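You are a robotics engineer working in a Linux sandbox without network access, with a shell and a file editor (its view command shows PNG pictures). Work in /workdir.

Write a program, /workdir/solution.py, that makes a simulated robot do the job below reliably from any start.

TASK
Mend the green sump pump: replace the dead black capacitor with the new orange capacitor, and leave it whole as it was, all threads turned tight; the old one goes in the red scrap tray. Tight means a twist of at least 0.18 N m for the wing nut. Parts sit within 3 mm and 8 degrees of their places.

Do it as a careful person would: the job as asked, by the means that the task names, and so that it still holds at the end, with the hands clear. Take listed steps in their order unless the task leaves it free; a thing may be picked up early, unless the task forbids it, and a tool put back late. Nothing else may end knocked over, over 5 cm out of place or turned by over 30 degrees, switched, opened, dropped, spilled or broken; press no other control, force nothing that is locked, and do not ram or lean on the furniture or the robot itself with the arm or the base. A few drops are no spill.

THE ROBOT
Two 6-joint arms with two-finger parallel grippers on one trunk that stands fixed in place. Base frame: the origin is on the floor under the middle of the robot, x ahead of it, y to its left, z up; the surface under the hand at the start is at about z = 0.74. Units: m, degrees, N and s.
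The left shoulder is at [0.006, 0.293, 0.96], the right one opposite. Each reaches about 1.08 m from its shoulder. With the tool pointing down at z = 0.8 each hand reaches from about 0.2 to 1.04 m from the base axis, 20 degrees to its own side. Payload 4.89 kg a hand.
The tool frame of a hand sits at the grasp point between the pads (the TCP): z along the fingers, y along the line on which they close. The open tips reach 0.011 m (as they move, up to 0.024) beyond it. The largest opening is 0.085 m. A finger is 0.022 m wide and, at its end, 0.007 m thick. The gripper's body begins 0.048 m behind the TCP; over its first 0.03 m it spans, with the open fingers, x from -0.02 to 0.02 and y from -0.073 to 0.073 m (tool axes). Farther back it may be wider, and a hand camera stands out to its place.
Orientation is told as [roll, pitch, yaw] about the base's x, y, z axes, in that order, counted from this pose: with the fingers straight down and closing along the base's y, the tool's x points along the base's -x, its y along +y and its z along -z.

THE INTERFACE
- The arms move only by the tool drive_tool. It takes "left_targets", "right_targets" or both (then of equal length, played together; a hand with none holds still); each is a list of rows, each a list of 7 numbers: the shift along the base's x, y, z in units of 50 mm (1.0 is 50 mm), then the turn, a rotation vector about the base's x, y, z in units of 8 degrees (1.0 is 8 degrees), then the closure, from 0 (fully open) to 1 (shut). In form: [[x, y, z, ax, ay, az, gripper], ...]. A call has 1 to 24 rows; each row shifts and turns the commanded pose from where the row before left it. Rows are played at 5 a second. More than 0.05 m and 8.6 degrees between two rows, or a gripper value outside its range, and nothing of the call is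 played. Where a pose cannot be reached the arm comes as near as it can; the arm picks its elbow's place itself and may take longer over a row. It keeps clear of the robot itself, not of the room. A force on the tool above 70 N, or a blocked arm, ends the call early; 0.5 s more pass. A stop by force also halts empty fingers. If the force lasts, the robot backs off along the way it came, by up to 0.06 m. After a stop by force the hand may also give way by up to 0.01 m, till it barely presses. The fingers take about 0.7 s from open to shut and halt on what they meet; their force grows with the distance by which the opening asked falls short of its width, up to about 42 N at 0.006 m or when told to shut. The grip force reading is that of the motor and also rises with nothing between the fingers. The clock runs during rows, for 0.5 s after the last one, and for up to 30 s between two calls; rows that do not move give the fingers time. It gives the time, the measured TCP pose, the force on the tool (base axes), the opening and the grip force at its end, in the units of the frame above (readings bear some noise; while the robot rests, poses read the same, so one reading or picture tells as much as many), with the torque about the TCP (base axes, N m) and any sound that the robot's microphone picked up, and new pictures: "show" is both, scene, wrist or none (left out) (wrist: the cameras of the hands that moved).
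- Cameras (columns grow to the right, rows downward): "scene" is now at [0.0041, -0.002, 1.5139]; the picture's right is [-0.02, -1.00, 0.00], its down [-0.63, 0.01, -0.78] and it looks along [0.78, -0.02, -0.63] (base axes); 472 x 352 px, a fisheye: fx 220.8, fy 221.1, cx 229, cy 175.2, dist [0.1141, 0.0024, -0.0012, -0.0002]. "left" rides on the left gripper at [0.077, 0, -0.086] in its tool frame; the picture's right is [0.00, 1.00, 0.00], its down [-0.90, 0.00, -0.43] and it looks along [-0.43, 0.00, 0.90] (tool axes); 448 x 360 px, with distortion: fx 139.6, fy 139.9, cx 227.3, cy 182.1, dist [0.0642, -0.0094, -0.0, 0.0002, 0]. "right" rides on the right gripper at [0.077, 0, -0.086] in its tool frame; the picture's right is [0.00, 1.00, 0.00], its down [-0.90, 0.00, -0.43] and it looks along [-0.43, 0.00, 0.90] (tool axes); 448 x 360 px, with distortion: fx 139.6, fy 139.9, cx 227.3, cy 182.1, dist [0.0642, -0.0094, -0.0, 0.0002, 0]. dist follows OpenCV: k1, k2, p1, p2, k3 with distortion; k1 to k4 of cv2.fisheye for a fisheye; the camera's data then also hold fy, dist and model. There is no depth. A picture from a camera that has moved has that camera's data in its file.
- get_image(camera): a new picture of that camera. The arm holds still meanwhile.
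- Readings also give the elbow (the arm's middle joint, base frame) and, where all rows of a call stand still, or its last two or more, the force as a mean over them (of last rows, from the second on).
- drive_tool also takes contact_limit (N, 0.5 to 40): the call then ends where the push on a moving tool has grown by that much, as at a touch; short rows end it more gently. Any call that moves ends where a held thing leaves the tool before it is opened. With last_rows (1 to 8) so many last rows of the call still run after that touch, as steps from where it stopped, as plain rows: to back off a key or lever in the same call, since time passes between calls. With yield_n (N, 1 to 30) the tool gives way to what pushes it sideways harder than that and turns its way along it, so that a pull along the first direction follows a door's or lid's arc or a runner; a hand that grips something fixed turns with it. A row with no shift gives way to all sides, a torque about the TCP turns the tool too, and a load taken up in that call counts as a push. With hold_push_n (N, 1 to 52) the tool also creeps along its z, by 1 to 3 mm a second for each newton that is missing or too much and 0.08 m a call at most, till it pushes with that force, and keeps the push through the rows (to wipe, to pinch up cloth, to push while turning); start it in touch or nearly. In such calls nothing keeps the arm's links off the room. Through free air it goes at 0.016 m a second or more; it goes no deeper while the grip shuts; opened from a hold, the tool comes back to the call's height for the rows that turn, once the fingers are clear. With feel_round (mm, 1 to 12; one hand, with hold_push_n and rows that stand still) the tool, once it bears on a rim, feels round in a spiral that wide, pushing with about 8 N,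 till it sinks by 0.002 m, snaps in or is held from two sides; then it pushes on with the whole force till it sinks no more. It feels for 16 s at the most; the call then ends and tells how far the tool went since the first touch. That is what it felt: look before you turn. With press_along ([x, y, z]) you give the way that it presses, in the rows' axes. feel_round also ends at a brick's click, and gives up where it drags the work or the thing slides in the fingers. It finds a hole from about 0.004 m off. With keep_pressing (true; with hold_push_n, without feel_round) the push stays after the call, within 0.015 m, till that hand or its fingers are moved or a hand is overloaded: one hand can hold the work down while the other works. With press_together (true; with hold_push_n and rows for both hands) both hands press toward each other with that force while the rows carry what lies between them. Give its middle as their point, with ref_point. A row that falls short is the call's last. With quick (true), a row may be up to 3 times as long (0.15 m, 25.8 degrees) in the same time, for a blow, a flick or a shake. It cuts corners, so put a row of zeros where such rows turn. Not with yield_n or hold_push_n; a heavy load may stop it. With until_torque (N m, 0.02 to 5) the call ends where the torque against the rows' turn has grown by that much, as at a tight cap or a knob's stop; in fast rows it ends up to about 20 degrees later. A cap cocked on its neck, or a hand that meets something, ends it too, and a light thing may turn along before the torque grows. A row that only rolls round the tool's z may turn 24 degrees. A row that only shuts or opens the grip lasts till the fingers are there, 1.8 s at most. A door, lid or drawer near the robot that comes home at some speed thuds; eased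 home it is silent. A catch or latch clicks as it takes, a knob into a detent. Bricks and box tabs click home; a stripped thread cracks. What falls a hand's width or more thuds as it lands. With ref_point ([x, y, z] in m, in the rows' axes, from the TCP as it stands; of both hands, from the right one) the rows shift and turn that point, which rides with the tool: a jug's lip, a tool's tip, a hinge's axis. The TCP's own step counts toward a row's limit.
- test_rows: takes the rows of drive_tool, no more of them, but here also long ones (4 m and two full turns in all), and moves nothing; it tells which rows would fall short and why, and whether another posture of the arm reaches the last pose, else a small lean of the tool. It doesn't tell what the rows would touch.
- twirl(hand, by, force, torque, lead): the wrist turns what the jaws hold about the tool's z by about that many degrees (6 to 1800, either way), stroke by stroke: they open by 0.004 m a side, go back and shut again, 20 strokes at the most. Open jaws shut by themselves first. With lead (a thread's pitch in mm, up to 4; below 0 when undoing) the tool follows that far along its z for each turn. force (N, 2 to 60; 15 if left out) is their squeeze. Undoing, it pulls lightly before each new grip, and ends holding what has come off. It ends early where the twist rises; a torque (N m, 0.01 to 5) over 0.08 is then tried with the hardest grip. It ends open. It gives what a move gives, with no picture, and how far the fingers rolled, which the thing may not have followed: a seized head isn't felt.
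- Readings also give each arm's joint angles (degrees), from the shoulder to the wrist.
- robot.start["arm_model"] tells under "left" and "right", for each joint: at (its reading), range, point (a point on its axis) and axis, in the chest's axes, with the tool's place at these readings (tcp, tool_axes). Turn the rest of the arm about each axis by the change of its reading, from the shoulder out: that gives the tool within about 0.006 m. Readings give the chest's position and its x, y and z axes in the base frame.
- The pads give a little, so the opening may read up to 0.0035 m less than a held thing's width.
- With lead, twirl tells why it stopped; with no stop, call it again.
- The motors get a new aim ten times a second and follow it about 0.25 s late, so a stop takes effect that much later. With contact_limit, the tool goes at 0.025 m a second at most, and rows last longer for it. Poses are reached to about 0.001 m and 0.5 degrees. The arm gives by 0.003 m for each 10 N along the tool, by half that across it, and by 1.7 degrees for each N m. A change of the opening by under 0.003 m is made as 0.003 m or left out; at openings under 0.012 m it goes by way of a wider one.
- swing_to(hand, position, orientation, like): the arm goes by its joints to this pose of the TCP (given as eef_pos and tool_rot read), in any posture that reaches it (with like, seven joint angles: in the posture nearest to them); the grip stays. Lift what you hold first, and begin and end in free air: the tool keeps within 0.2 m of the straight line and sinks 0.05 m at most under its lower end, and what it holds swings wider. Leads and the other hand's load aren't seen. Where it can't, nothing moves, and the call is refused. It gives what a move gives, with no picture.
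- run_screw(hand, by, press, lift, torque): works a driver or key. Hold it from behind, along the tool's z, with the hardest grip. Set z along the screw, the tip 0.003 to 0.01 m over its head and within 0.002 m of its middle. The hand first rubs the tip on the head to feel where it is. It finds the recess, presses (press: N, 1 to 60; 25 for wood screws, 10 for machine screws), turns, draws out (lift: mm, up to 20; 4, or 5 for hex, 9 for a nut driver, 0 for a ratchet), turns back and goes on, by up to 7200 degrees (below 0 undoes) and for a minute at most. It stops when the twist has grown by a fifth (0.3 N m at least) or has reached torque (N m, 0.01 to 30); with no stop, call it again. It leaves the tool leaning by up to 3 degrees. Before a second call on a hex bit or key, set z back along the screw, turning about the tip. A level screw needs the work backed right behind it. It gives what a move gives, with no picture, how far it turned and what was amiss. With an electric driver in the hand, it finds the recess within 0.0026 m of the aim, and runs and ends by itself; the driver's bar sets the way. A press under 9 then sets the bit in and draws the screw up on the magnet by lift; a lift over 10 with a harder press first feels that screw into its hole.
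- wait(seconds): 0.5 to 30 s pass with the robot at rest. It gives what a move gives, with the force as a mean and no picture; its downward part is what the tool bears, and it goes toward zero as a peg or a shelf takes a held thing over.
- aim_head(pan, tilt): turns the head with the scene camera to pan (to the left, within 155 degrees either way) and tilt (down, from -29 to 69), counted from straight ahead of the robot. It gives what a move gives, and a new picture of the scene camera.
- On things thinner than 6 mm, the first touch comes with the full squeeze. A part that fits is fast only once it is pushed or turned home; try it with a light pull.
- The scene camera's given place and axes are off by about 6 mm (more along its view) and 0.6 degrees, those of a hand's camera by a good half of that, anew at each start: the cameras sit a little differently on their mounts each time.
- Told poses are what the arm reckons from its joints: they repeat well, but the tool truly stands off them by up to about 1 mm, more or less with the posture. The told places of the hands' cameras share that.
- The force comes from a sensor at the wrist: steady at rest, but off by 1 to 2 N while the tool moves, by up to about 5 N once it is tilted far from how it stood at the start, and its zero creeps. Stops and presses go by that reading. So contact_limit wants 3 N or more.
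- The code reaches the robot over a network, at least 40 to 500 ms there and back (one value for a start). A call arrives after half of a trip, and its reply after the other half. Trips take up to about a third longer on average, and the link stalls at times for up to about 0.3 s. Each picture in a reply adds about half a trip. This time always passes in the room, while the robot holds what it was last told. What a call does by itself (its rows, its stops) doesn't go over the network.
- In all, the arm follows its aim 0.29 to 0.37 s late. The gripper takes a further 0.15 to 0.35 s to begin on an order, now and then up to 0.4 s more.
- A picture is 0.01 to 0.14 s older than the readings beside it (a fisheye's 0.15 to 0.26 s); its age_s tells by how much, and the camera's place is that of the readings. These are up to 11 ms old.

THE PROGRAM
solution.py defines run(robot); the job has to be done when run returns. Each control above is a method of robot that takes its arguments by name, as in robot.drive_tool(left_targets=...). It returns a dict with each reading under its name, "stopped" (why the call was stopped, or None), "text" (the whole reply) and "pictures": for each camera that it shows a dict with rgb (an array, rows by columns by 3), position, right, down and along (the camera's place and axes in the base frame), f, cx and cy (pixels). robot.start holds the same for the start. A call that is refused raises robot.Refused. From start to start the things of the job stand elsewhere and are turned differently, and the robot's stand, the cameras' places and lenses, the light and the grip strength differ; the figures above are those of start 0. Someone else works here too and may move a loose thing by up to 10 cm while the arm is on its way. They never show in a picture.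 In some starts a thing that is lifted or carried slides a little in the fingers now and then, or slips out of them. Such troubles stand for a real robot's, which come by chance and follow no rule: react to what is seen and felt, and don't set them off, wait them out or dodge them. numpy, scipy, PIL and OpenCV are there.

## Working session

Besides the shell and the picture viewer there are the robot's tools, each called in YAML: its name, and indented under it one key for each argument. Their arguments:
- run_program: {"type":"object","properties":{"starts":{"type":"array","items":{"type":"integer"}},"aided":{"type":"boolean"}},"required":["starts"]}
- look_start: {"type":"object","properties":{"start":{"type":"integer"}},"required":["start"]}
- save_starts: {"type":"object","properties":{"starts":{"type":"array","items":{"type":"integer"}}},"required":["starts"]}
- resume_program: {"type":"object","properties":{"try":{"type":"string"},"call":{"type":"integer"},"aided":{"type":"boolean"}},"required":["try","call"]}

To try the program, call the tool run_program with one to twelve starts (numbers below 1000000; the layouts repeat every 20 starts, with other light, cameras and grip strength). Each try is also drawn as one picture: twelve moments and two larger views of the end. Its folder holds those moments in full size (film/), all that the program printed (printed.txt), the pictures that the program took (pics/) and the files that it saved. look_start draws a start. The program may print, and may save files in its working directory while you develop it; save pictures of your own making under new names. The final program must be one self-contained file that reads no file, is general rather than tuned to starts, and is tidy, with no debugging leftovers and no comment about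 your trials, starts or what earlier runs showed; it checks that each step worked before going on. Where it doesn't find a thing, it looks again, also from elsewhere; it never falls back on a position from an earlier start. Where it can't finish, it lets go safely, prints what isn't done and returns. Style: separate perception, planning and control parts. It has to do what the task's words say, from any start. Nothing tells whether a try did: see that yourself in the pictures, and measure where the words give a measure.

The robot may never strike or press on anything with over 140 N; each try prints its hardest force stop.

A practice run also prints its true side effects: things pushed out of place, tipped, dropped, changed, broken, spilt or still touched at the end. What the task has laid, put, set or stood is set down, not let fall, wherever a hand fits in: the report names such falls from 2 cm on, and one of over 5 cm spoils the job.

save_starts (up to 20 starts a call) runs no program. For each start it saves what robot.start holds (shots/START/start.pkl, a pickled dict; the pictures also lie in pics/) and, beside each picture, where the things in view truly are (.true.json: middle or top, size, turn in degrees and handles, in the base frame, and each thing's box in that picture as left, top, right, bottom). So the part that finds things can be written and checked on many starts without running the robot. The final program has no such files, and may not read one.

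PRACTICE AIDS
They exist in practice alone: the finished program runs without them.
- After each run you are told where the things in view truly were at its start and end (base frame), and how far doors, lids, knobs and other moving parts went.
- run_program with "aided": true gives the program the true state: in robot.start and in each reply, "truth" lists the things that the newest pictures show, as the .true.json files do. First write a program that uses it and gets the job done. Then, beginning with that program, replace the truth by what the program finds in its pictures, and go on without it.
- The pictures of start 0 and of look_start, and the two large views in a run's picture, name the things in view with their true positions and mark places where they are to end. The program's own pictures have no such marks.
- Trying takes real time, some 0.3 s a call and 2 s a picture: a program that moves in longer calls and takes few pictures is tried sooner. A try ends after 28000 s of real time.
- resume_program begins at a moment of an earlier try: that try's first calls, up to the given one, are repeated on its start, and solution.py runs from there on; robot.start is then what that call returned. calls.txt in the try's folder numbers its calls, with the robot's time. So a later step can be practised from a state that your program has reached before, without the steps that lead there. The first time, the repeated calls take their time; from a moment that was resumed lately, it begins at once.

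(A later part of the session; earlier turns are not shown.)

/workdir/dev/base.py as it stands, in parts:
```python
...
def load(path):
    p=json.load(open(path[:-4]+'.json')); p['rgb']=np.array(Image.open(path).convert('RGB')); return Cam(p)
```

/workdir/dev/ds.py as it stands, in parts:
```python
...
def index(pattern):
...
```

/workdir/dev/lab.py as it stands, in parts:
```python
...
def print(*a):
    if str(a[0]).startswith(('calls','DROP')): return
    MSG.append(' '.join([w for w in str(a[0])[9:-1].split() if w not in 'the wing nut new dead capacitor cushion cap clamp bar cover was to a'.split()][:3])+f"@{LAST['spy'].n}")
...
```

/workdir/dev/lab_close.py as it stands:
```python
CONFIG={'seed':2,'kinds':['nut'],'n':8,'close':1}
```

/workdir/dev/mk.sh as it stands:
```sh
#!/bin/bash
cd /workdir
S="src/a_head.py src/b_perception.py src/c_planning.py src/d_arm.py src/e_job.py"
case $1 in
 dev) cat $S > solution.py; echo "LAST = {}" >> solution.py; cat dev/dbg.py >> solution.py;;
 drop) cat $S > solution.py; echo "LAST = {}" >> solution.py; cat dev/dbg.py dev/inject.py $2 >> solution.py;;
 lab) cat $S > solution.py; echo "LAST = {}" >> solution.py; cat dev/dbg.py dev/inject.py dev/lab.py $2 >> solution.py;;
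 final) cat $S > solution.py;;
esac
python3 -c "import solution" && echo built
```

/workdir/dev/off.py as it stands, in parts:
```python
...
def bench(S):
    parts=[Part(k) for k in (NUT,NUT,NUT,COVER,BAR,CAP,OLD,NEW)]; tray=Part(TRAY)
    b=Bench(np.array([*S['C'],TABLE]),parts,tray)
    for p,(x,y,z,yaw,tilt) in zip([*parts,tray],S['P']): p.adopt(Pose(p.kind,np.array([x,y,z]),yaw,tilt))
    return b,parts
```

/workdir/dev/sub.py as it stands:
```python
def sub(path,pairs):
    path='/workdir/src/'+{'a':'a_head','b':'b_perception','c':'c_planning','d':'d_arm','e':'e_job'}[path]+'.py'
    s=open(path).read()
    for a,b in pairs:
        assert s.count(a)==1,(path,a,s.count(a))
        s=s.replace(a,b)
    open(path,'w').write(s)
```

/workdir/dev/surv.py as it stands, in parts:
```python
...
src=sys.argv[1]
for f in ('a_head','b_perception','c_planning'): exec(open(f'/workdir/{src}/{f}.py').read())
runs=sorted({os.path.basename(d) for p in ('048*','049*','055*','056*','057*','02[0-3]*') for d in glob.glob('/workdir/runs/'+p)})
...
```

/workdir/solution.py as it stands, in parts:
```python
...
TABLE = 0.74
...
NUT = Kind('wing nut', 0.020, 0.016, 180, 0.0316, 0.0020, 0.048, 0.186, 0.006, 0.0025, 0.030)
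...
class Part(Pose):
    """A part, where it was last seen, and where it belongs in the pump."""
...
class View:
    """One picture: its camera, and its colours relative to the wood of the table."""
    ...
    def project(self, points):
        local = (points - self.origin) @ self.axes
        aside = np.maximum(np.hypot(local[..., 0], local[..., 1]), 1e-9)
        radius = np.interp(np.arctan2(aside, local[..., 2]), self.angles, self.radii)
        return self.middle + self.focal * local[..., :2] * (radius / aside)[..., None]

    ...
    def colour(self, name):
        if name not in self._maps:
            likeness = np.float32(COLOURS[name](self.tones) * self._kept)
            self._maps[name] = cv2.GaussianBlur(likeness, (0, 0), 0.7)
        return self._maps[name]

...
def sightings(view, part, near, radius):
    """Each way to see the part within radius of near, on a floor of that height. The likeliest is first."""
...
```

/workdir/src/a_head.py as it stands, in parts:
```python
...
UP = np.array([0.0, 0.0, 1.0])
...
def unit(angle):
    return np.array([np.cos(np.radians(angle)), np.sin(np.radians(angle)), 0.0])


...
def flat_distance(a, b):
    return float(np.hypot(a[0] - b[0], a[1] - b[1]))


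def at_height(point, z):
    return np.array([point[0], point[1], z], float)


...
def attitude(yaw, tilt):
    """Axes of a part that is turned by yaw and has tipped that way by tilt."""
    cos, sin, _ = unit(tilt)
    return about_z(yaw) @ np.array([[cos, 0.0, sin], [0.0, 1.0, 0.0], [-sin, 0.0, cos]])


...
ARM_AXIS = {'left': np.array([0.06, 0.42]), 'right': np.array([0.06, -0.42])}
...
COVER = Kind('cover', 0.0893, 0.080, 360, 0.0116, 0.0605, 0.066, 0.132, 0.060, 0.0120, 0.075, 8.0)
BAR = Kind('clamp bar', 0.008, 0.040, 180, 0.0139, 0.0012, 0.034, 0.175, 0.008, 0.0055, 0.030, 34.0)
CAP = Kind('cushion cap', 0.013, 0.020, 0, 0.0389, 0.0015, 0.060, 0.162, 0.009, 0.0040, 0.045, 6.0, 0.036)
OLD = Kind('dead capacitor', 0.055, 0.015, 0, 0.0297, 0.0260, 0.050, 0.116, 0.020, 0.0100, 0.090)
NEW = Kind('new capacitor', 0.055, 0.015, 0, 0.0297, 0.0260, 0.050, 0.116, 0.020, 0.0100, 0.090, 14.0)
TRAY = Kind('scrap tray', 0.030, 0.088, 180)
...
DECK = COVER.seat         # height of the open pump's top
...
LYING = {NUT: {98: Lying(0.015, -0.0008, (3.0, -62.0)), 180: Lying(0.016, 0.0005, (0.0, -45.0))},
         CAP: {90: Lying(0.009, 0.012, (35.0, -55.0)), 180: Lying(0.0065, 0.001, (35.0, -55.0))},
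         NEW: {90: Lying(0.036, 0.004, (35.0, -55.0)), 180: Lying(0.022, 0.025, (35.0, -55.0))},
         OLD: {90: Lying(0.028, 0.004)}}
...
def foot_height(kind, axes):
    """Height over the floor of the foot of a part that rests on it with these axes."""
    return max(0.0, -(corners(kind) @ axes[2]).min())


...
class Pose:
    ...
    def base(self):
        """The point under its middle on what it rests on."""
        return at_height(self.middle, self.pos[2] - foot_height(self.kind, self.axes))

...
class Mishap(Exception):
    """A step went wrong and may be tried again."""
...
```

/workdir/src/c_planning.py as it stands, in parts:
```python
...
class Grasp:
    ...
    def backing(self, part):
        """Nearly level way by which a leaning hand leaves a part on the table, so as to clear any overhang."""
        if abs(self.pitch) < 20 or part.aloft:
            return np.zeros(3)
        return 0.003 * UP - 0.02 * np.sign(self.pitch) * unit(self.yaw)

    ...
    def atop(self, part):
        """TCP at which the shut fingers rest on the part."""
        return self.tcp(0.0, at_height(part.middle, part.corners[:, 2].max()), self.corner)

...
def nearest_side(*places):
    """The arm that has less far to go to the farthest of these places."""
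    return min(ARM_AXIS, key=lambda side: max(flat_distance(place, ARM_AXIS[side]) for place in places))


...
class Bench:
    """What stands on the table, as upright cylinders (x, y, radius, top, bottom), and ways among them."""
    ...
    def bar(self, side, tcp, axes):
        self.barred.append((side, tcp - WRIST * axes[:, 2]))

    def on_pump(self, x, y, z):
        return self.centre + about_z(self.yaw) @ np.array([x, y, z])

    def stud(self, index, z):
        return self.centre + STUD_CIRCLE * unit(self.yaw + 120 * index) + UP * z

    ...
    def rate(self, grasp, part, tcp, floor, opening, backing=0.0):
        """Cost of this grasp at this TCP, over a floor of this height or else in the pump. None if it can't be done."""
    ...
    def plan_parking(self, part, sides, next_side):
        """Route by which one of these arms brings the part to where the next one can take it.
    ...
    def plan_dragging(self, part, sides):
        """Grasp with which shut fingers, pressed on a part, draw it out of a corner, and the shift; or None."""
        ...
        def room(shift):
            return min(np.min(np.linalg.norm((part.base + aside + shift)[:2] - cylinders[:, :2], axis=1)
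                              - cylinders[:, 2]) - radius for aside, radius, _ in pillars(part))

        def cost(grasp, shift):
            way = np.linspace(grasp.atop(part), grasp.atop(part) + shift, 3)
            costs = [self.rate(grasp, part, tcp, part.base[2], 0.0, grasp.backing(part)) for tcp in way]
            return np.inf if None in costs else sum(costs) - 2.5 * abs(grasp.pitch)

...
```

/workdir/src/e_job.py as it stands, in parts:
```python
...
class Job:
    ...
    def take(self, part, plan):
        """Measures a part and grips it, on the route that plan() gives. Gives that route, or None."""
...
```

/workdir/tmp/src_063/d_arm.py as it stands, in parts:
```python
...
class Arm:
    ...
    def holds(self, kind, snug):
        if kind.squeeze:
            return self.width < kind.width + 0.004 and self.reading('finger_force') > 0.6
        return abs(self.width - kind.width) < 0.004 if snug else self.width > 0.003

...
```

View /workdir/tmp/prof.png

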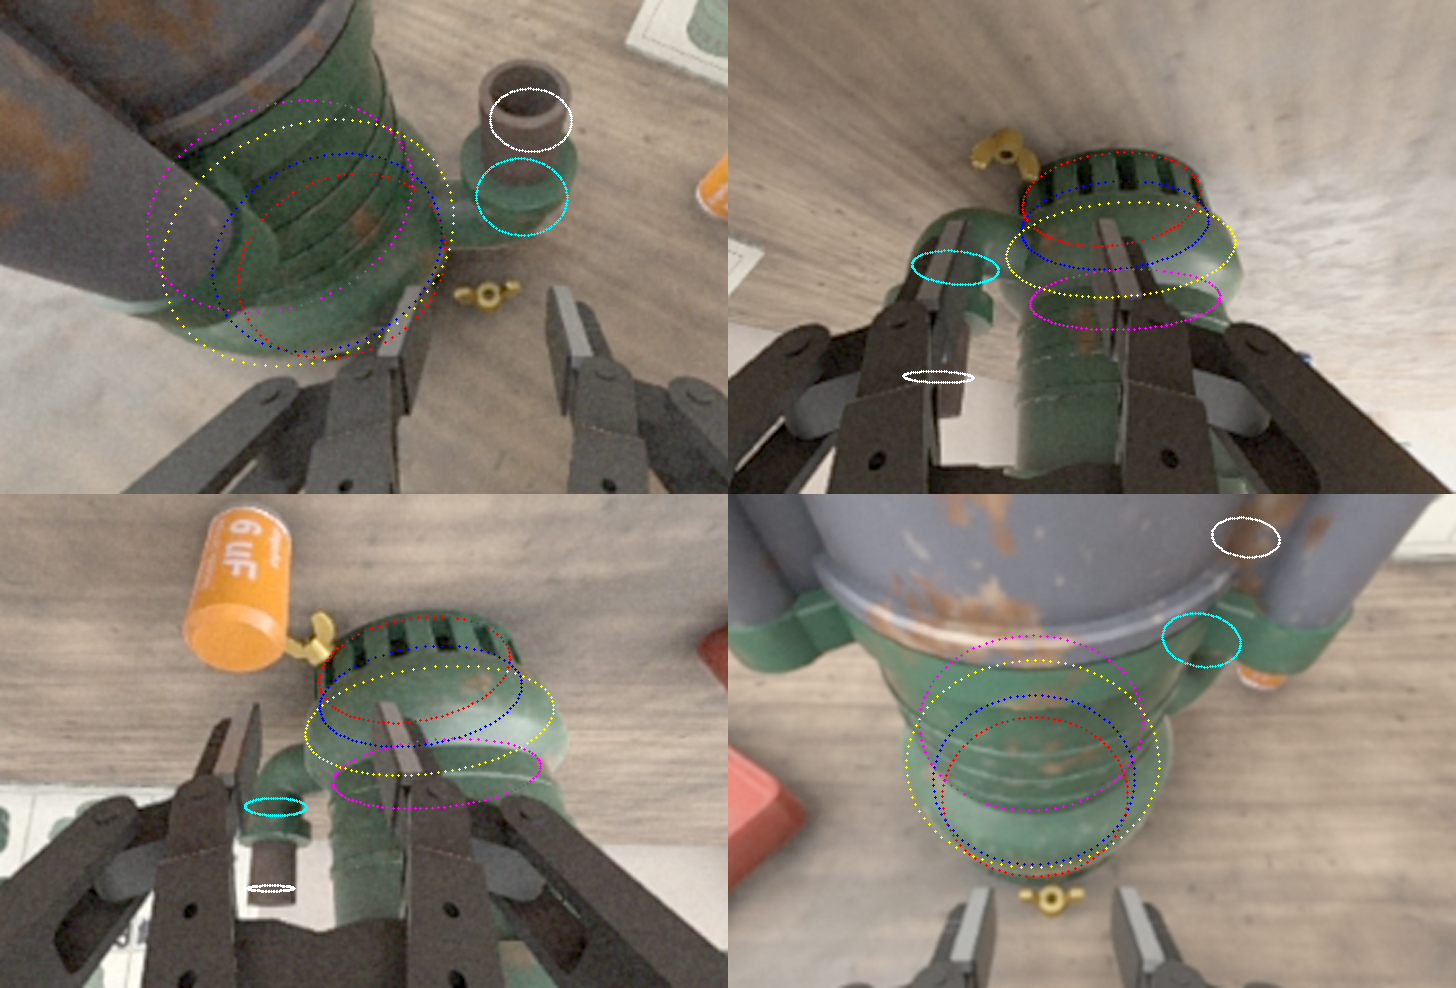

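```bash
cd /workdir; cat > dev/t21.py <<'E'
import glob,json,os,numpy as np,cv2,pickle,sys
sys.path.insert(0,'/workdir')
from solution import *
def view(run,n):
    L=pickle.load(open(f'/workdir/runs/{run}/log.pkl','rb')); e=L[n-1]; cam,p=list(e['pics'].items())[0]
    for f in glob.glob(f'/workdir/runs/{run}/pics/*_{cam}.json'):
        x=json.load(open(f))
        if np.allclose(x['position'],p['position'],atol=2e-4):
            im=cv2.imread(f[:-5]+'.png'); return im,View(dict(p,rgb=im[...,::-1])),e
T=[]
for run,n,P in (('067_start227',104,(0.731,-0.086)),('067_start227',107,(0.731,-0.086)),('067_start225',272,(0.611,-0.064)),('067_start225',276,(0.611,-0.064))):
    im,v,e=view(run,n)
    part=Part(NUT,np.array([*P,TABLE]),0.0)
    print(run,n,np.round(v.origin,3))
    for s in sightings(v,part,part.pos,0.15)[:6]: print('   ',np.round(s.middle*1000),round(s.yaw),s.tilt,round(s.quality,2),round(s.agreement,2))
    c=v.project(part.middle); 
    T.append(np.vstack([cv2.resize(cv2.getRectSubPix(m,(50,50),tuple(map(float,c))),(250,250),interpolation=cv2.INTER_CUBIC) for m in (im,cv2.cvtColor(np.uint8(255*np.clip(v.colour('brass'),0,1)),cv2.COLOR_GRAY2BGR))]))
cv2.imwrite('/workdir/tmp/t21.png',np.hstack(T))
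E
python3 dev/t21.py
```

```text
067_start227 104 [ 0.679 -0.086  0.922]
    [732. -87. 746.] -31 98 0.57 0.71
    [727. -89. 750.] 0 0 0.64 0.67
    [731. -82. 750.] 130 180 0.44 0.61
    [814. -99. 750.] 161 0 0.39 0.57
    [816. -97. 746.] -28 98 0.41 0.53
    [806. -95. 750.] 30 180 0.3 0.45
067_start227 107 [ 0.662 -0.086  0.928]
    [733. -90. 746.] 30 98 0.61 0.71
    [728. -89. 750.] -2 0 0.66 0.66
    [732. -82. 750.] 125 180 0.4 0.56
    [825. -99. 750.] 155 0 0.4 0.61
    [827. -97. 746.] -24 98 0.44 0.61
    [ 821. -105.  750.] 28 180 0.38 0.54
067_start225 272 [ 0.428 -0.144  0.884]
    [606. -68. 750.] 36 0 0.73 0.76
    [611. -65. 746.] 31 98 0.67 0.72
    [601. -58. 746.] -166 98 0.54 0.62
    [596. -57. 750.] 29 180 0.43 0.57
    [603. -63. 750.] 159 180 0.47 0.54
    [603. -48. 750.] 160 0 0.31 0.41
067_start225 276 [ 0.535 -0.172  0.862]
    [615. -63. 750.] 33 0 0.76 0.84
    [618. -61. 746.] 51 98 0.73 0.77
    [606. -56. 750.] -163 180 0.52 0.58
    [643.  30. 750.] -6 0 0.51 0.54
    [643.  31. 750.] 118 180 0.47 0.44
    [645.  35. 746.] 152 98 0.39 0.41
```

View /workdir/tmp/t21.png

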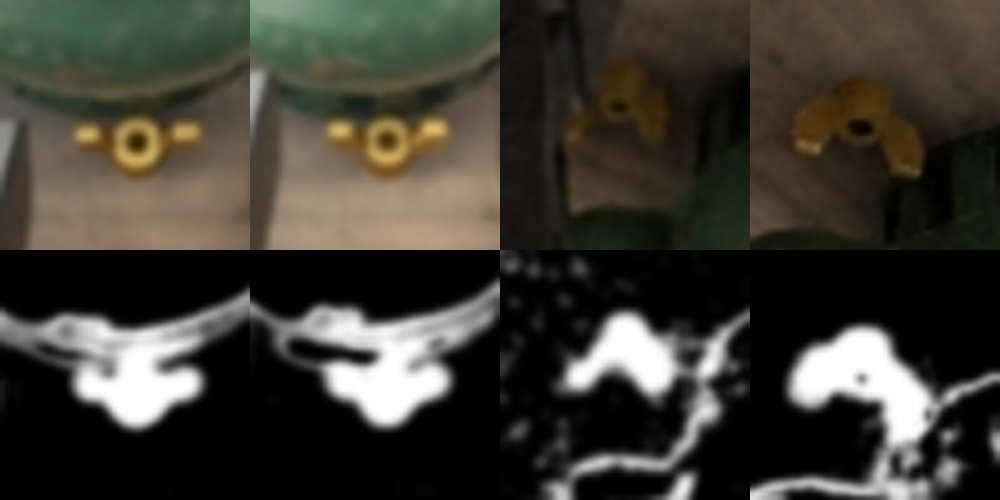

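```bash
cd /workdir; python3 - <<'E'
import pickle,numpy as np,glob
KEY={'wing nut':'wing nut','cover':'cover','clamp bar':'clamp bar','cushion cap':'cushion','dead capacitor':'black','new capacitor':'orange'}
for d in sorted(glob.glob('/workdir/runs/0[3-6]*')):
    try: L=pickle.load(open(d+'/log.pkl','rb'))
    except Exception: continue
    out=[]
    for i,e in enumerate(L):
        if 'drag' in e['tags'] and e['tags'][-2:]==['drag','play'] and e['kw'].get('contact_limit')==15.0:
            n,p=e['part'][:2]
            def T(e):
                c=[t for t in e.get('truth',[]) if KEY[n] in t['name'] and 'centre' in t and t['centre'][2]<0.8]
                return min(c,key=lambda t:np.linalg.norm(np.array(t['centre'])-p)) if c else None
            a=next((T(x) for x in L[i-1::-1] if T(x)),None); b=next((T(x) for x in L[i+1:] if T(x)),None)
            h='left' if 'left_targets' in e['kw'] else 'right'
            if a and b: out.append(f"{n[:9]} t{a['tilt']:.0f} p{max(map(abs,e[h+'_tool_rot'][:2])):.0f} moved {np.linalg.norm(np.array(a['centre'])-b['centre'])*1000:.0f}")
    if out: print(d[-12:],out)
E
```

```text
052_start176 ['cushion c t180 p20 moved 66']
053_start176 ['cushion c t180 p20 moved 57']
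054_start183 ['clamp bar t0 p28 moved 42']
055_start188 ['wing nut t180 p50 moved 0']
055_start189 ['wing nut t1 p50 moved 0', 'wing nut t0 p50 moved 0']
065_start250 ['wing nut t113 p28 moved 0']
067_start224 ['wing nut t99 p28 moved 0', 'wing nut t98 p58 moved 0', 'wing nut t98 p58 moved 0', 'wing nut t98 p58 moved 0', 'wing nut t98 p58 moved 0', 'wing nut t98 p58 moved 0']
067_start225 ['wing nut t0 p50 moved 0', 'wing nut t0 p50 moved 0']
```

```bash
cd /workdir/dev; cat > /tmp/ed.py <<'E'
from sub import sub
sub('a',[('''WORK_AREA = np.array(''','''
# The pump as upright cylinders (x, y, radius, top, bottom): strainer, volute, motor, flange, outlet, cord and posts.
PUMP = ((0.0, 0.0, 0.056, 0.028, 0.0), (0.0, 0.0, 0.062, 0.058, 0.028), (0.0, 0.0, 0.048, DECK, 0.058),
        (0.0, 0.0, 0.056, DECK, 0.110), (0.034, -0.061, 0.016, 0.060, 0.028), (0.045, -0.080, 0.023, 0.110, 0.028),
        (0.040, 0.066, 0.020, DECK, 0.0), (0.0, 0.033, 0.004, 0.187, DECK), (0.0, -0.033, 0.004, 0.187, DECK))
NEXT_JOB = (0.0, 0.625, 0.25, 0.14, 0.0)                  # and the things of the job beside it
WORK_AREA = np.array(''')])
sub('c',[('''        """The pump with its pipe, cord, posts and studs, the next job's things, the parts and the tray's rim."""
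        rows = [(*self.on_pump(x, y, 0)[:2], radius, TABLE + top, TABLE) for x, y, radius, top in (
            (0.0, 0.0, 0.062, 0.06), (0.0, 0.0, 0.056, DECK), (0.045, -0.080, 0.024, 0.10), (0.040, 0.066, 0.020, DECK),
            (0.0, 0.033, 0.004, 0.187), (0.0, -0.033, 0.004, 0.187), (0.0, WORK_AREA[1, 1] + 0.27, 0.25, 0.14))]
''','''        """The pump with its studs, the next job's things, the parts and the tray's rim."""
        rows = [(*self.on_pump(x, y, 0)[:2], radius, TABLE + top, TABLE + bottom)
                for x, y, radius, top, bottom in (*PUMP, NEXT_JOB)]
'''),
('''        shutting = [(tcp, opening - by) for by in (0.0, 0.01, 0.02)]
''','''        shutting = [(tcp + backing * grasp.tight / 3, opening - by) for by in (0.0, 0.01, 0.02)]
'''),
('''    tight: bool = False       # for a corner: the jaws open less, and the hand may brush past things
''','''    tight: bool = False       # for a corner: the jaws open less, and the hand may brush past things and stop short
'''),
('''            way = np.linspace(grasp.atop(part), grasp.atop(part) + shift, 3)
            costs = [self.rate(grasp, part, tcp, part.base[2], 0.0, grasp.backing(part)) for tcp in way]
            return np.inf if None in costs else sum(costs) - 2.5 * abs(grasp.pitch)
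''','''            costs = [self.rate(replace(grasp, tight=share < 0.3), part, grasp.atop(part) + shift * share,
                               part.base[2], 0.0, grasp.backing(part)) for share in np.linspace(0.0, 1.0, 5)]
            return np.inf if None in costs else sum(costs) - 4.5 * abs(grasp.pitch)
'''),
('''        for shift in sorted(shifts, key=lambda shift: 0.1 * shift[0] - min(room(shift), 0.05))[:8]:
            grasp = min(grasps, key=lambda grasp: cost(grasp, shift))
            if cost(grasp, shift) < np.inf:
                return grasp, shift
''','''        grasps = [grasp for grasp in grasps
                  if self.rate(grasp, part, grasp.atop(part), part.base[2], 0.0, grasp.backing(part)) is not None]
        for shift in sorted(shifts, key=lambda shift: 0.1 * shift[0] - min(room(shift), 0.05))[:8]:
            grasp = min(grasps, key=lambda grasp: cost(grasp, shift), default=None)
            if grasp and cost(grasp, shift) < np.inf:
                return grasp, shift
''')])
sub('e',[('''        plan = None if part.aloft or part.kind is COVER else self.bench.plan_dragging(part, sides)
        if plan is None:
''','''        plan = None if part.aloft or part.kind in (NUT, COVER) else self.bench.plan_dragging(part, sides)
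        if plan is None:
            self.bench.barred.clear()
'''),
('''        if not arm.holds(kind, snug):
            raise Mishap(f'the fingers did not close on the {kind.name}')
''','''        if not arm.holds(kind, snug):
            if grasp.backing(part).any():
                self.bench.bar(arm.side, arm.pos, arm.axes)
            raise Mishap(f'the fingers did not close on the {kind.name}')
''')])
E
PYTHONPATH=. python3 /tmp/ed.py; cd ..; dev/mk.sh final; cat dev/mcr.py; grep -n "WORK_AREA" src/*.py
```

```text
built
import pickle
from collections import Counter
O=sum((pickle.load(open(f'/workdir/tmp/mc{k}.pkl','rb')) for k in (0,1)),[])
for k in sorted({o[0] for o in O}):
    M=[o for o in O if o[0]==k]; print(k,len(M),Counter(o[3] for o in M).most_common(),'worst s',max(o[4] for o in M))
    for o in M:
        if not o[3].endswith('H'): print('     ',o[1:])
src/a_head.py:129:WORK_AREA = np.array([[-0.42, -0.50], [0.21, 0.355]])     # corners of this job's share of the bench, from the pump
src/c_planning.py:206:        places = [(self.centre + (*WORK_AREA.mean(axis=0), 0.0), 0.55)]
src/c_planning.py:222:        return bool(np.all((offset > WORK_AREA[0]) & (offset < WORK_AREA[1]))) and not any(
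src/c_planning.py:289:        if barred or wrist[0] > self.centre[0] + WORK_AREA[1, 0] + 0.04:
```

```bash
cd /workdir; cat dev/mc.py
```

```text
"""planner-only Monte Carlo: a part lands somewhere; can the planner bring it home?  argv: half, n per kind and layout"""
import sys; sys.path.insert(0,'/workdir/dev')
from per import *
exec(open('/workdir/src/c_planning.py').read())
half,N=int(sys.argv[1]),int(sys.argv[2]); rng=np.random.default_rng(half+int(sys.argv[3]) if len(sys.argv)>3 else half)
if not os.path.exists('/workdir/tmp/layouts.pkl'):
    LAY=[]
    for d in sorted(glob.glob('/workdir/runs/05[67]_*')):
        T=[t for e in index(os.path.basename(d))[:12] for t in e['truth']]
        LAY.append((int(d[-3:])%20,things(T,COVER)[0][0],things(T,NEW)[0][0],things(T,TRAY)[0]))
    pickle.dump(LAY,open('/workdir/tmp/layouts.pkl','wb'))
LAY=pickle.load(open('/workdir/tmp/layouts.pkl','rb'))
class Wood:
    def shows(s,n,pts): return np.ones(pts.shape[:-1],bool)
def lay(part,middle,yaw,tilt,floor=TABLE):
    axes=attitude(yaw,tilt); part.yaw,part.tilt,part.fitted=yaw,tilt,False
    part.pos=at_height(middle,floor+foot_height(part.kind,axes))-at_height(axes[:,2],0)*part.kind.height/2
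def apply(part,route):
    tilt=part.tilt
    if route.take.pitch!=route.put.pitch: tilt=0 if part.tilt!=180 else (98 if part.kind is NUT else 90)
    yaw=part.yaw+route.put.yaw-route.take.yaw if part.tilt!=180 or route.take.pitch==route.put.pitch else route.put.yaw+180
    lay(part,route.goal,yaw+rng.normal(0,2),tilt)
    part.pos=part.pos+np.append(rng.normal(0,0.001,2),0)
out=[]
for L,C,Np,(Tp,Ty,_) in LAY[half::2]:
    nuts=[Part(NUT,fitted=True) for _ in range(3)]; cover,bar,cap,old=(Part(k,fitted=True) for k in (COVER,BAR,CAP,OLD)); new=Part(NEW,at_height(Np,TABLE)); tray=Part(TRAY,Tp,Ty)
    parts=[*nuts,cover,bar,cap,old,new]; b=Bench(at_height(C,TABLE),parts,tray); b.views=[Wood()]
    for p in parts:
        p.home=(b.stud(nuts.index(p),0.0) if p.kind is NUT else b.centre)+UP*p.kind.seat
        if p.fitted: p.pos,p.yaw=p.home,90.0
    main=nearest_side(*(n.home for n in nuts))
    def trial(part):
        keep=replace(part)
        for _ in range(N):
            while True:
                m=b.centre+np.array([rng.uniform(-0.28,0.10),rng.uniform(-0.22,0.22),0]); tilt=rng.choice([0,*LYING.get(part.kind,())]) if part.kind is not NEW else rng.choice([90,90,90,180,0])
                lay(part,m,rng.uniform(0,360),int(tilt)); cyl=b.cylinders(part); cyl=cyl[cyl[:,4]<TABLE+0.02]
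                if m[0]>0.30 and not b.in_tray(m) and min((np.linalg.norm((part.base+a)[:2]-cyl[:,:2],axis=1)-cyl[:,2]).min()-r for a,r,_ in pillars(part))>-0.002: break
            start=(np.round((m-b.centre)[:2]*100).astype(int).tolist(),round(part.yaw),int(tilt)); steps=''; t0=time.time(); worst=0
            for _ in range(9):
                t1=time.time()
                if part.kind is OLD: route=first(b.plan_transfer(s,part,b.floor(tray.pos),up_to(24)) for s in ARM_AXIS); nxt=nearest_side(tray.pos)
                else: route=None if part.tilt else b.plan_transfer(main,part,part.home,up_to(18 if part.kind is NUT else 6)); nxt=main
                if route: steps+='H'; break
                sides=sorted(ARM_AXIS,key=lambda s:s!=nearest_side(part.pos)); route=b.plan_parking(part,sides,nxt)
                if route: steps+='R' if route.take.pitch!=route.put.pitch else 'p'; apply(part,route)
                else:
                    plan=None if part.kind is COVER else b.plan_dragging(part,sides)
                    if not plan: steps+='X'; break
                    steps+='d'; part.pos=part.pos+plan[1]
                worst=max(worst,time.time()-t1)
            out.append((part.kind.name,L,start,steps,round(max(worst,time.time()-t1),1)))
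        part.adopt(keep); part.fitted=keep.fitted
    for p in parts[:6]:
        if p.kind is NUT: route=b.plan_set_down(p,b.pump_grasp(main,p),b.parking_places(p,{main})); p.yaw=route.take.yaw
        else: route=b.plan_parking(p,[main],main)
        apply(p,route)
        if p is nuts[2] or p.kind is not NUT: trial(p)
    trial(old); lay(old,tray.pos,0,0,TABLE+TRAY_FLOOR); trial(new)
pickle.dump(out,open(f'/workdir/tmp/mc{half}.pkl','wb'))
```

```bash
cd /workdir; cat > dev/mcc.py <<'E'
"""planner-only: parts lying close to the pump. argv: src dir, kind, n per layout"""
import sys,pickle,time,numpy as np
for f in ('a_head','b_perception','c_planning'): exec(open(f'/workdir/{sys.argv[1]}/{f}.py').read())
LAY=pickle.load(open('/workdir/tmp/layouts.pkl','rb')); rng=np.random.default_rng(5)
class Wood:
    def shows(s,n,pts): return np.ones(pts.shape[:-1],bool)
def lay(part,middle,yaw,tilt,floor=TABLE):
    axes=attitude(yaw,tilt); part.yaw,part.tilt,part.fitted=yaw,tilt,False
    part.pos=at_height(middle,floor+foot_height(part.kind,axes))-at_height(axes[:,2],0)*part.kind.height/2
from collections import Counter
R=Counter(); bad=[]; worst=0
for L,C,Np,(Tp,Ty,_) in LAY:
    nuts=[Part(NUT,fitted=True) for _ in range(3)]; cover,bar,cap,old=(Part(k,fitted=True) for k in (COVER,BAR,CAP,OLD)); new=Part(NEW,at_height(Np,TABLE)); tray=Part(TRAY,Tp,Ty)
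    parts=[*nuts,cover,bar,cap,old,new]; b=Bench(at_height(C,TABLE),parts,tray); b.views=[Wood()]
    for p in parts:
        p.home=(b.stud(nuts.index(p),0.0) if p.kind is NUT else b.centre)+UP*p.kind.seat
        if p.fitted: p.pos,p.yaw=p.home,90.0
    main=nearest_side(*(n.home for n in nuts))
    part={'nut':nuts[0],'cap':cap,'bar':bar,'new':new}[sys.argv[2]]
    if part.kind is not NUT: lay(cover,b.centre+(-0.22,-0.15 if main=='right' else 0.0,0),90,0)
    for _ in range(int(sys.argv[3])):
        while True:
            a=rng.uniform(0,360); m=b.centre+rng.uniform(0.06,0.085+part.kind.radius/2)*unit(a); tilt=int(rng.choice([0,*LYING.get(part.kind,())]))
            lay(part,m,rng.uniform(0,360),tilt); c=part.corners-b.centre
            if np.hypot(c[:,0],c[:,1]).min()>0.056 and np.hypot(c[:,0]-0.04,c[:,1]-0.066).min()>0.012 and (part.top<TABLE+0.028 or np.hypot(c[:,0]-0.045,c[:,1]+0.08).min()>0.02): break
        sides=sorted(ARM_AXIS,key=lambda s:s!=nearest_side(part.pos)); t=time.time()
        route=b.plan_parking(part,sides,main)
        k='front' if 90<a<270 else 'back'
        res='tight' if route and route.take.tight else 'free' if route else 'drag' if part.kind is not NUT and b.plan_dragging(part,sides) else 'none'
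        R[k,res]+=1; worst=max(worst,time.time()-t)
        if res=='none': bad.append((round(C[0],2),round(a),round(flat_distance(m,b.centre)*1000),tilt))
print(sys.argv[1:3],sorted(R.items()),'worst',round(worst,1)); print(sorted(bad,key=lambda x:x[1]))
E
(python3 dev/mcc.py tmp/src_063 nut 5 > tmp/a.txt &  python3 dev/mcc.py src nut 5 > tmp/b.txt; wait); cat tmp/a.txt tmp/b.txt
```

```text
Still running in the background as job /tmp/bash_jobs.1000/e636d841bbc2 (pid 15535).
```

```bash
cd /workdir; cat tmp/a.txt tmp/b.txt
```

```text
['tmp/src_063', 'nut'] [(('back', 'free'), 1), (('back', 'none'), 30), (('back', 'tight'), 10), (('front', 'free'), 34), (('front', 'none'), 9), (('front', 'tight'), 16)] worst 13.7
[(np.float64(0.7), 0, 74, 0), (np.float64(0.8), 6, 91, 180), (np.float64(0.64), 14, 70, 98), (np.float64(0.8), 15, 78, 180), (np.float64(0.74), 22, 78, 0), (np.float64(0.8), 22, 91, 0), (np.float64(0.84), 24, 72, 98), (np.float64(0.64), 26, 70, 0), (np.float64(0.7), 30, 87, 98), (np.float64(0.8), 32, 76, 180), (np.float64(0.74), 37, 88, 98), (np.float64(0.74), 37, 89, 98), (np.float64(0.74), 38, 85, 98), (np.float64(0.6), 78, 84, 98), (np.float64(0.64), 84, 74, 180), (np.float64(0.6), 120, 74, 180), (np.float64(0.6), 173, 68, 180), (np.float64(0.64), 182, 68, 180), (np.float64(0.64), 200, 68, 0), (np.float64(0.7), 210, 67, 0), (np.float64(0.74), 221, 68, 98), (np.float64(0.7), 231, 64, 0), (np.float64(0.8), 244, 66, 180), (np.float64(0.64), 266, 72, 180), (np.float64(0.74), 280, 78, 180), (np.float64(0.84), 282, 76, 180), (np.float64(0.6), 283, 73, 180), (np.float64(0.74), 285, 92, 0), (np.float64(0.64), 304, 86, 0), (np.float64(0.7), 305, 73, 0), (np.float64(0.64), 313, 68, 0), (np.float64(0.74), 317, 74, 180), (np.float64(0.7), 319, 72, 0), (np.float64(0.84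), 319, 76, 0), (np.float64(0.74), 321, 68, 0), (np.float64(0.64), 323, 88, 0), (np.float64(0.74), 323, 75, 0), (np.float64(0.74), 334, 75, 98), (np.float64(0.8), 345, 82, 0)]
['src', 'nut'] [(('back', 'free'), 5), (('back', 'none'), 17), (('back', 'tight'), 19), (('front', 'free'), 48), (('front', 'none'), 1), (('front', 'tight'), 10)] worst 15.0
[(np.float64(0.8), 6, 91, 180), (np.float64(0.8), 15, 78, 180), (np.float64(0.74), 22, 78, 0), (np.float64(0.84), 24, 72, 98), (np.float64(0.7), 30, 87, 98), (np.float64(0.8), 32, 76, 180), (np.float64(0.6), 146, 84, 180), (np.float64(0.6), 283, 73, 180), (np.float64(0.64), 304, 86, 0), (np.float64(0.7), 305, 73, 0), (np.float64(0.64), 313, 68, 0), (np.float64(0.74), 317, 74, 180), (np.float64(0.7), 319, 72, 0), (np.float64(0.84), 319, 76, 0), (np.float64(0.74), 321, 68, 0), (np.float64(0.74), 323, 75, 0), (np.float64(0.74), 334, 75, 98), (np.float64(0.8), 345, 82, 0)]
```

```bash
cd /workdir; dev/mk.sh lab dev/lab_close.py; awk 'length>120' src/*.py
```

```text
built
```

run_program:
  starts: [224,225,227,229,230,231]
  aided: true

```text
start 224: the program ran to its end; ended at 1067 s after 410 calls; force stops 0; side effects: none; picture: runs/068_start224/film.png
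truly, at the start (base frame, m): new orange capacitor middle [0.647, -0.112, 0.767], turned -179.0 degrees; sump pump cover middle [0.757, -0.03, 0.918], turned -90.0 degrees; wing nut middle [0.711, 0.029, 0.93], turned -90.0 degrees; wing nut middle [0.711, -0.089, 0.93], turned -90.0 degrees; red scrap tray top [0.664, 0.167, 0.744], turned -106.0 degrees
truly, at the end (base frame, m): new orange capacitor middle [0.647, -0.115, 0.767], turned 179.0 degrees; sump pump cover middle [0.757, -0.03, 0.918], turned -90.0 degrees; wing nut middle [0.566, -0.061, 0.75], turned 51.0 degrees; red scrap tray top [0.664, 0.167, 0.744], turned -106.0 degrees
nut n61 [1,12,1] t0 e3 b0 m1.00 ok +68  left fingers@84
nut n131 [-1,7,1] t0 e4 b0 m0.84 ok +37  
nut n170 [7,11,1] t0 e8 b0 m0.95 ok +35  
nut n207 [-5,11,1] t98 e2 b98 m1.01 ok +46  
nut n254 [-19,0,1] t0 e1 b0 m1.00 ok +16  
nut n272 [-36,-14,1] t113 e1 b98 m0.79 ok +57  
nut n331 [-9,-5,1] t0 e1 b0 m0.93 ok +30  
nut n362 [-19,-1,1] t98 e2 b98 m1.00 ok +31

start 225: the program ran to its end; ended at 1477 s after 515 calls; force stops 0; side effects: none; picture: runs/068_start225/film.png
truly, at the start (base frame, m): new orange capacitor middle [0.728, -0.149, 0.767], turned 16.0 degrees; sump pump cover middle [0.607, 0.02, 0.918], turned -90.0 degrees; wing nut middle [0.663, 0.02, 0.93], turned -90.0 degrees; wing nut middle [0.561, 0.079, 0.93], turned -90.0 degrees; wing nut middle [0.561, -0.039, 0.93], turned -90.0 degrees; red scrap tray top [0.689, 0.204, 0.744], turned -125.0 degrees
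truly, at the end (base frame, m): new orange capacitor middle [0.728, -0.149, 0.767], turned 16.0 degrees; sump pump cover middle [0.607, 0.02, 0.918], turned -90.0 degrees; wing nut middle [0.663, 0.02, 0.93], turned -90.0 degrees; wing nut middle [0.425, 0.099, 0.75], turned 26.0 degrees; wing nut middle [0.561, -0.039, 0.93], turned -90.0 degrees; red scrap tray top [0.691, 0.206, 0.744], turned -125.0 degrees
nut n64 [4,-12,1] t113 e5 b98 m0.92 ok +61  
nut n127 [8,-16,1] t180 e6 b180 m0.93 ok +63  
nut n192 [-8,7,1] t180 e1 b180 m0.97 ok +59  
nut n253 ? b0 m0.88 ok +33  
nut n288 [-7,3,1] t98 e4 b0 m0.91 ok +51  
nut n342 [-2,-16,1] t98 e5 b98 m1.02 ok +46  
nut n390 [-9,-4,1] t98 e1 b98 m0.97 ok +45  
nut n437 [7,11,1] t98 e5 b0 m1.01 ok +59  DRAG@451|no way found@451

start 227: the program ran to its end; ended at 1133 s after 464 calls; force stops 0; side effects: none; picture: runs/068_start227/film.png
truly, at the start (base frame, m): new orange capacitor middle [0.884, -0.227, 0.767], turned 110.0 degrees; sump pump cover middle [0.807, -0.08, 0.918], turned -90.0 degrees; wing nut middle [0.863, -0.08, 0.93], turned -90.0 degrees; wing nut middle [0.761, -0.139, 0.93], turned -90.0 degrees; red scrap tray top [0.752, 0.126, 0.744], turned -125.0 degrees
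truly, at the end (base frame, m): new orange capacitor middle [0.884, -0.227, 0.767], turned 110.0 degrees; sump pump cover middle [0.807, -0.08, 0.918], turned -90.0 degrees; wing nut middle [0.884, -0.053, 0.75], turned -29.0 degrees; wing nut middle [0.761, -0.139, 0.93], turned -90.0 degrees; red scrap tray top [0.752, 0.126, 0.744], turned -125.0 degrees
nut n57 [-12,-5,1] t113 e6 b0 m1.01 ok +60  
nut n119 [-5,-8,1] t98 e5 b0 m0.93 ok +60  
nut n181 [-10,-9,1] t98 e2 b98 m1.01 ok +43  
nut n226 [-5,-12,1] t0 e4 b0 m0.98 ok +15  
nut n243 [9,3,1] t0 e7 b0 m0.72 FAIL the wing nut was not found +213  DRAG@261|no way found@261|DRAG@281|no way found@281|DRAG@303|no way found@303|DRAG@329|no way found@329|DRAG@359|no way found@359|DRAG@389|no way found@389|DRAG@422|no way found@422

start 229: the program ran to its end; ended at 1405 s after 513 calls; force stops 0; side effects: none; picture: runs/068_start229/film.png
truly, at the start (base frame, m): new orange capacitor middle [0.595, -0.087, 0.767], turned 150.0 degrees; sump pump cover middle [0.757, 0.02, 0.918], turned -90.0 degrees; wing nut middle [0.711, 0.079, 0.93], turned -90.0 degrees; wing nut middle [0.711, -0.039, 0.93], turned -90.0 degrees; red scrap tray top [0.808, 0.201, 0.744], turned -85.0 degrees
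truly, at the end (base frame, m): new orange capacitor middle [0.594, -0.088, 0.767], turned 149.0 degrees; sump pump cover middle [0.757, 0.02, 0.918], turned -90.0 degrees; wing nut middle [0.68, -0.004, 0.746], turned 67.0 degrees; wing nut middle [0.711, 0.079, 0.93], turned -90.0 degrees; wing nut middle [0.711, -0.039, 0.93], turned -90.0 degrees; red scrap tray top [0.808, 0.201, 0.744], turned -85.0 degrees; green sump pump middle [0.753, 0.008, 0.836], turned -90.0 degrees; red scrap tray middle [0.808, 0.201, 0.755], turned -85.0 degrees; casing tube middle [0.755, 0.43, 0.809], turned -90.0 degrees
nut n64 [-7,-14,1] t98 e5 b0 m1.03 ok +40  
nut n106 [-5,-7,1] t98 e1 b98 m0.86 ok +53  
nut n161 [-27,14,1] t98 e6 b98 m0.90 ok +32  
nut n195 [-1,-8,1] t98 e4 b98 m0.73 ok +114  fingers did not@224|fingers did not@246
nut n311 [-8,-10,1] t98 e3 b98 m1.00 ok +45  
nut n358 [-7,2,1] t0 e1 b0 m0.83 ok +34  
ack (most recent call last):
  File "solution.py", line 919, in rate
    room = min(room, self.clearance(grasp.side, point, axes, width, cylinders))
                     ~~~~~~~~~~~~~~^^^^^^^^^^^^^^^^^^^^^^^^^^^^^^^^^^^^^^^^^^^
  File "solution.py", line 875, in clearance
    return float(min((gaps - spheres[:, 3:]).min(), (below - arm[:, 3]).min(),
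                     ~~~~~~~~~~~~~~~~~~~~~~~~~~~^^
    return umr_minimum(a, axis, None, out, keepdims, initial, where)
ValueError: zero-size array to reduction operation minimum which has no identity

start 230: the program ran to its end; ended at 684 s after 261 calls; force stops 0; side effects: none; picture: runs/068_start230/film.png
truly, at the start (base frame, m): new orange capacitor middle [0.832, -0.022, 0.767], turned 156.0 degrees; sump pump cover middle [0.657, -0.03, 0.918], turned -90.0 degrees; wing nut middle [0.713, -0.03, 0.93], turned -90.0 degrees; wing nut middle [0.611, 0.029, 0.93], turned -90.0 degrees; wing nut middle [0.611, -0.089, 0.93], turned -90.0 degrees; red scrap tray top [0.686, 0.174, 0.744], turned -66.0 degrees
truly, at the end (base frame, m): new orange capacitor middle [0.832, -0.022, 0.767], turned 156.0 degrees; sump pump cover middle [0.657, -0.03, 0.918], turned -90.0 degrees; wing nut middle [0.713, -0.03, 0.93], turned -90.0 degrees; wing nut middle [0.611, -0.089, 0.93], turned -90.0 degrees; red scrap tray top [0.685, 0.175, 0.744], turned -67.0 degrees
nut n63 [12,-36,1] t98 e6 b98 m0.95 ok +42  
nut n107 [-1,-10,1] t98 e6 b0 m0.82 ok +49  
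nut n158 [4,8,1] t98 e4 b0 m0.88 FAIL the wing nut was not found +96 t98 DRAG@173|no way found@173|DRAG@185|no way found@185|DRAG@203|no way found@203|DRAG@227|no way found@227

start 231: the program ran to its end; ended at 785 s after 300 calls; force stops 0; side effects: sump nut2 on the floor; picture: runs/068_start231/film.png
truly, at the start (base frame, m): new orange capacitor middle [0.739, -0.133, 0.767], turned -141.0 degrees; sump pump cover middle [0.657, 0.02, 0.918], turned -90.0 degrees; wing nut middle [0.611, 0.079, 0.93], turned -90.0 degrees; wing nut middle [0.611, -0.039, 0.93], turned -90.0 degrees; red scrap tray top [0.733, 0.256, 0.744], turned -119.0 degrees; green sump pump middle [0.654, 0.008, 0.836], turned -90.0 degrees
truly, at the end (base frame, m): new orange capacitor middle [0.739, -0.133, 0.767], turned -141.0 degrees; sump pump cover middle [0.657, 0.02, 0.918], turned -90.0 degrees; wing nut middle [0.713, 0.02, 0.93], turned -90.0 degrees; wing nut middle [0.611, -0.039, 0.93], turned -90.0 degrees; red scrap tray top [0.733, 0.256, 0.744], turned -119.0 degrees
nut n64 [-7,16,1] t98 e5 b0 m1.02 ok +33  
nut n99 [-16,-3,1] t0 e2 b0 m0.98 ok +22  
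nut n123 [-5,11,1] t98 e2 b98 m0.98 ok +30  
nut n155 [-7,11,1] t113 e1 b98 m1.02 ok +57  
nut n214 [-20,-16,1] t113 e3 b98 m1.01 ok +46  
nut n262 FAIL the wing nut was not found +29
```

```bash
cd /workdir; python3 dev/story.py 068_start229 392 520 | grep -v "search " | awk 'NR<=14 || !/search/' | cut -c1-170 | tail -50
```

```text
392 lab/step/pick/lift l[564 49 795] r[0 0 76] w31.7 B(565 49 740 y76 t0) T(565 50 780 y-14 t1)
394 lab l[679 15 993] r[0 0 76] w0.0 F[-0 0 -0] stopped in row 1: the held thing left the tool B(565 49 740 y76 t0) T(686 -15 749 y131 t145)
395 lab/recover/free_hand l[679 15 993] r[0 0 76] w40.0 B(565 49 740 y76 t0) T(686 -15 749 y131 t145)
396 lab/recover/free_hand/rise l[679 15 1034] r[0 0 76] w40.0 B(565 49 740 y76 t0) T(686 -15 749 y131 t145)
397 lab/recover/sits_in_pump l[813 19 995] r[-0 -0 -20] w48.1 B(813 19 932 y90 t0) T(686 -15 749 y131 t145)
398 lab/recover/sits_in_pump/view B(813 19 926 y90 t0) T(711 -39 930 y-90 t0)
400 lab/recover/search/view B(813 19 926 y90 t0) T(711 -39 930 y-90 t0)
402 lab/recover/search/view B(813 19 926 y90 t0) T(711 -39 930 y-90 t0)
404 lab/recover/search/view B(813 19 926 y90 t0) T(711 -39 930 y-90 t0)
406 lab/recover/search/view B(813 19 926 y90 t0) T(711 -39 930 y-90 t0)
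407 b/step/pick/park/take/use/rest l[360 310 1170] r[-0 -0 -0] w84.8 B(687 -13 760 y67 t180) T(686 -15 749 y131 t145)
409 ep/pick/park/take/look_closely r[662 -22 808] r[0 -20 22] w34.7 B(687 -13 760 y67 t180) T(686 -15 749 y131 t145)
410 ck/park/take/look_closely/view B(687 -13 760 y67 t180) T(686 -15 749 y131 t145)
412 ep/pick/park/take/look_closely r[663 -35 809] r[-0 -20 38] w41.9 B(684 -19 760 y38 t180) T(686 -15 749 y131 t145)
413 ck/park/take/look_closely/view B(684 -19 760 y38 t180) T(686 -15 749 y131 t145)
414 /pick/park/take/grip/reach_for r[668 -36 809] r[-0 -28 44] w41.9 B(685 -19 760 y44 t180) T(686 -15 749 y131 t145)
415 park/take/grip/reach_for/lower r[667 -37 770] r[0 -28 44] w41.9 B(685 -19 760 y44 t180) T(686 -15 749 y131 t145)
416 k/take/grip/reach_for/close_in r[680 -24 767] r[0 -28 44] w41.9 F[-0 -1 -1] touch B(685 -19 760 y44 t180) T(686 -15 749 y131 t145)
417 lab/step/pick/park/take/grip r[677 -26 773] r[-0 -29 45] w0.0 B(685 -19 760 y44 t180) T(683 -11 746 y97 t115)
418 lab/recover/free_hand r[677 -26 772] r[-0 -29 45] w40.0 B(685 -19 760 y44 t180) T(683 -11 746 y97 t117)
419 lab/recover/free_hand/rise r[678 -26 806] r[0 -28 44] w40.0 B(685 -19 760 y44 t180) T(683 -11 746 y97 t117)
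433 ep/pick/park/take/look_closely r[656 -6 809] r[-0 -20 -11] w41.6 B(681 -10 760 y169 t180) T(683 -11 746 y97 t117)
434 ck/park/take/look_closely/view B(681 -10 760 y169 t180) T(683 -11 746 y97 t117)
436 /pick/park/take/grip/reach_for r[656 -20 809] r[0 -28 22] w49.7 B(678 -11 760 y-8 t180) T(683 -11 746 y97 t117)
437 park/take/grip/reach_for/lower r[656 -20 771] r[0 -28 22] w49.7 B(678 -11 760 y-8 t180) T(683 -11 746 y97 t117)
438 k/take/grip/reach_for/close_in r[674 -12 767] r[0 -28 22] w49.7 B(678 -11 760 y-8 t180) T(683 -11 746 y97 t117)
439 lab/step/pick/park/take/grip r[673 -12 773] r[0 -28 22] w0.0 B(678 -11 760 y-8 t180) T(681 -6 746 y67 t99)
440 lab/recover/free_hand r[673 -12 773] r[0 -28 22] w40.0 B(678 -11 760 y-8 t180) T(680 -5 746 y67 t107)
441 lab/recover/free_hand/rise r[675 -12 808] r[0 -28 22] w40.0 B(678 -11 760 y-8 t180) T(680 -4 746 y67 t107)
466 b/step/pick/park/take/use/rest r[359 -310 1169] r[-0 -0 -0] w85.1 B(685 -13 747 y152 t98) T(680 -4 746 y67 t108)
468 ep/pick/park/take/look_closely l[648 -17 821] r[0 -28 17] w50.8 B(685 -13 747 y152 t98) T(680 -4 746 y67 t108)
469 ck/park/take/look_closely/view B(685 -13 747 y152 t98) T(680 -4 746 y67 t108)
471 b/step/pick/park/take/use/rest l[360 310 1170] r[-0 -0 -0] w50.8 B(689 -10 747 y156 t98) T(680 -4 746 y67 t108)
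472 ep/pick/park/take/look_closely r[653 -8 820] r[0 -20 6] w40.9 B(689 -10 747 y156 t98) T(680 -4 746 y67 t108)
473 ck/park/take/look_closely/view B(689 -10 747 y156 t98) T(680 -4 746 y67 t108)
476 /pick/park/take/grip/reach_for r[654 4 820] r[0 -20 -20] w40.9 B(690 -10 747 y160 t98) T(680 -4 746 y67 t108)
477 park/take/grip/reach_for/lower r[654 4 769] r[0 -20 -20] w40.9 B(690 -10 747 y160 t98) T(680 -4 746 y67 t108)
478 k/take/grip/reach_for/close_in r[663 0 766] r[0 -20 -20] w40.9 F[-1 -1 -1] touch B(690 -10 747 y160 t98) T(680 -4 746 y67 t107)
479 lab/step/pick/park/take/grip r[661 1 767] r[0 -20 -20] w0.0 B(690 -10 747 y160 t98) T(680 -4 746 y67 t107)
480 lab/recover/free_hand r[661 1 767] r[0 -20 -20] w40.0 B(690 -10 747 y160 t98) T(680 -4 746 y67 t107)
481 lab/recover/free_hand/rise r[658 1 806] r[-0 -20 -20] w39.6 B(690 -10 747 y160 t98) T(680 -4 746 y67 t107)
```

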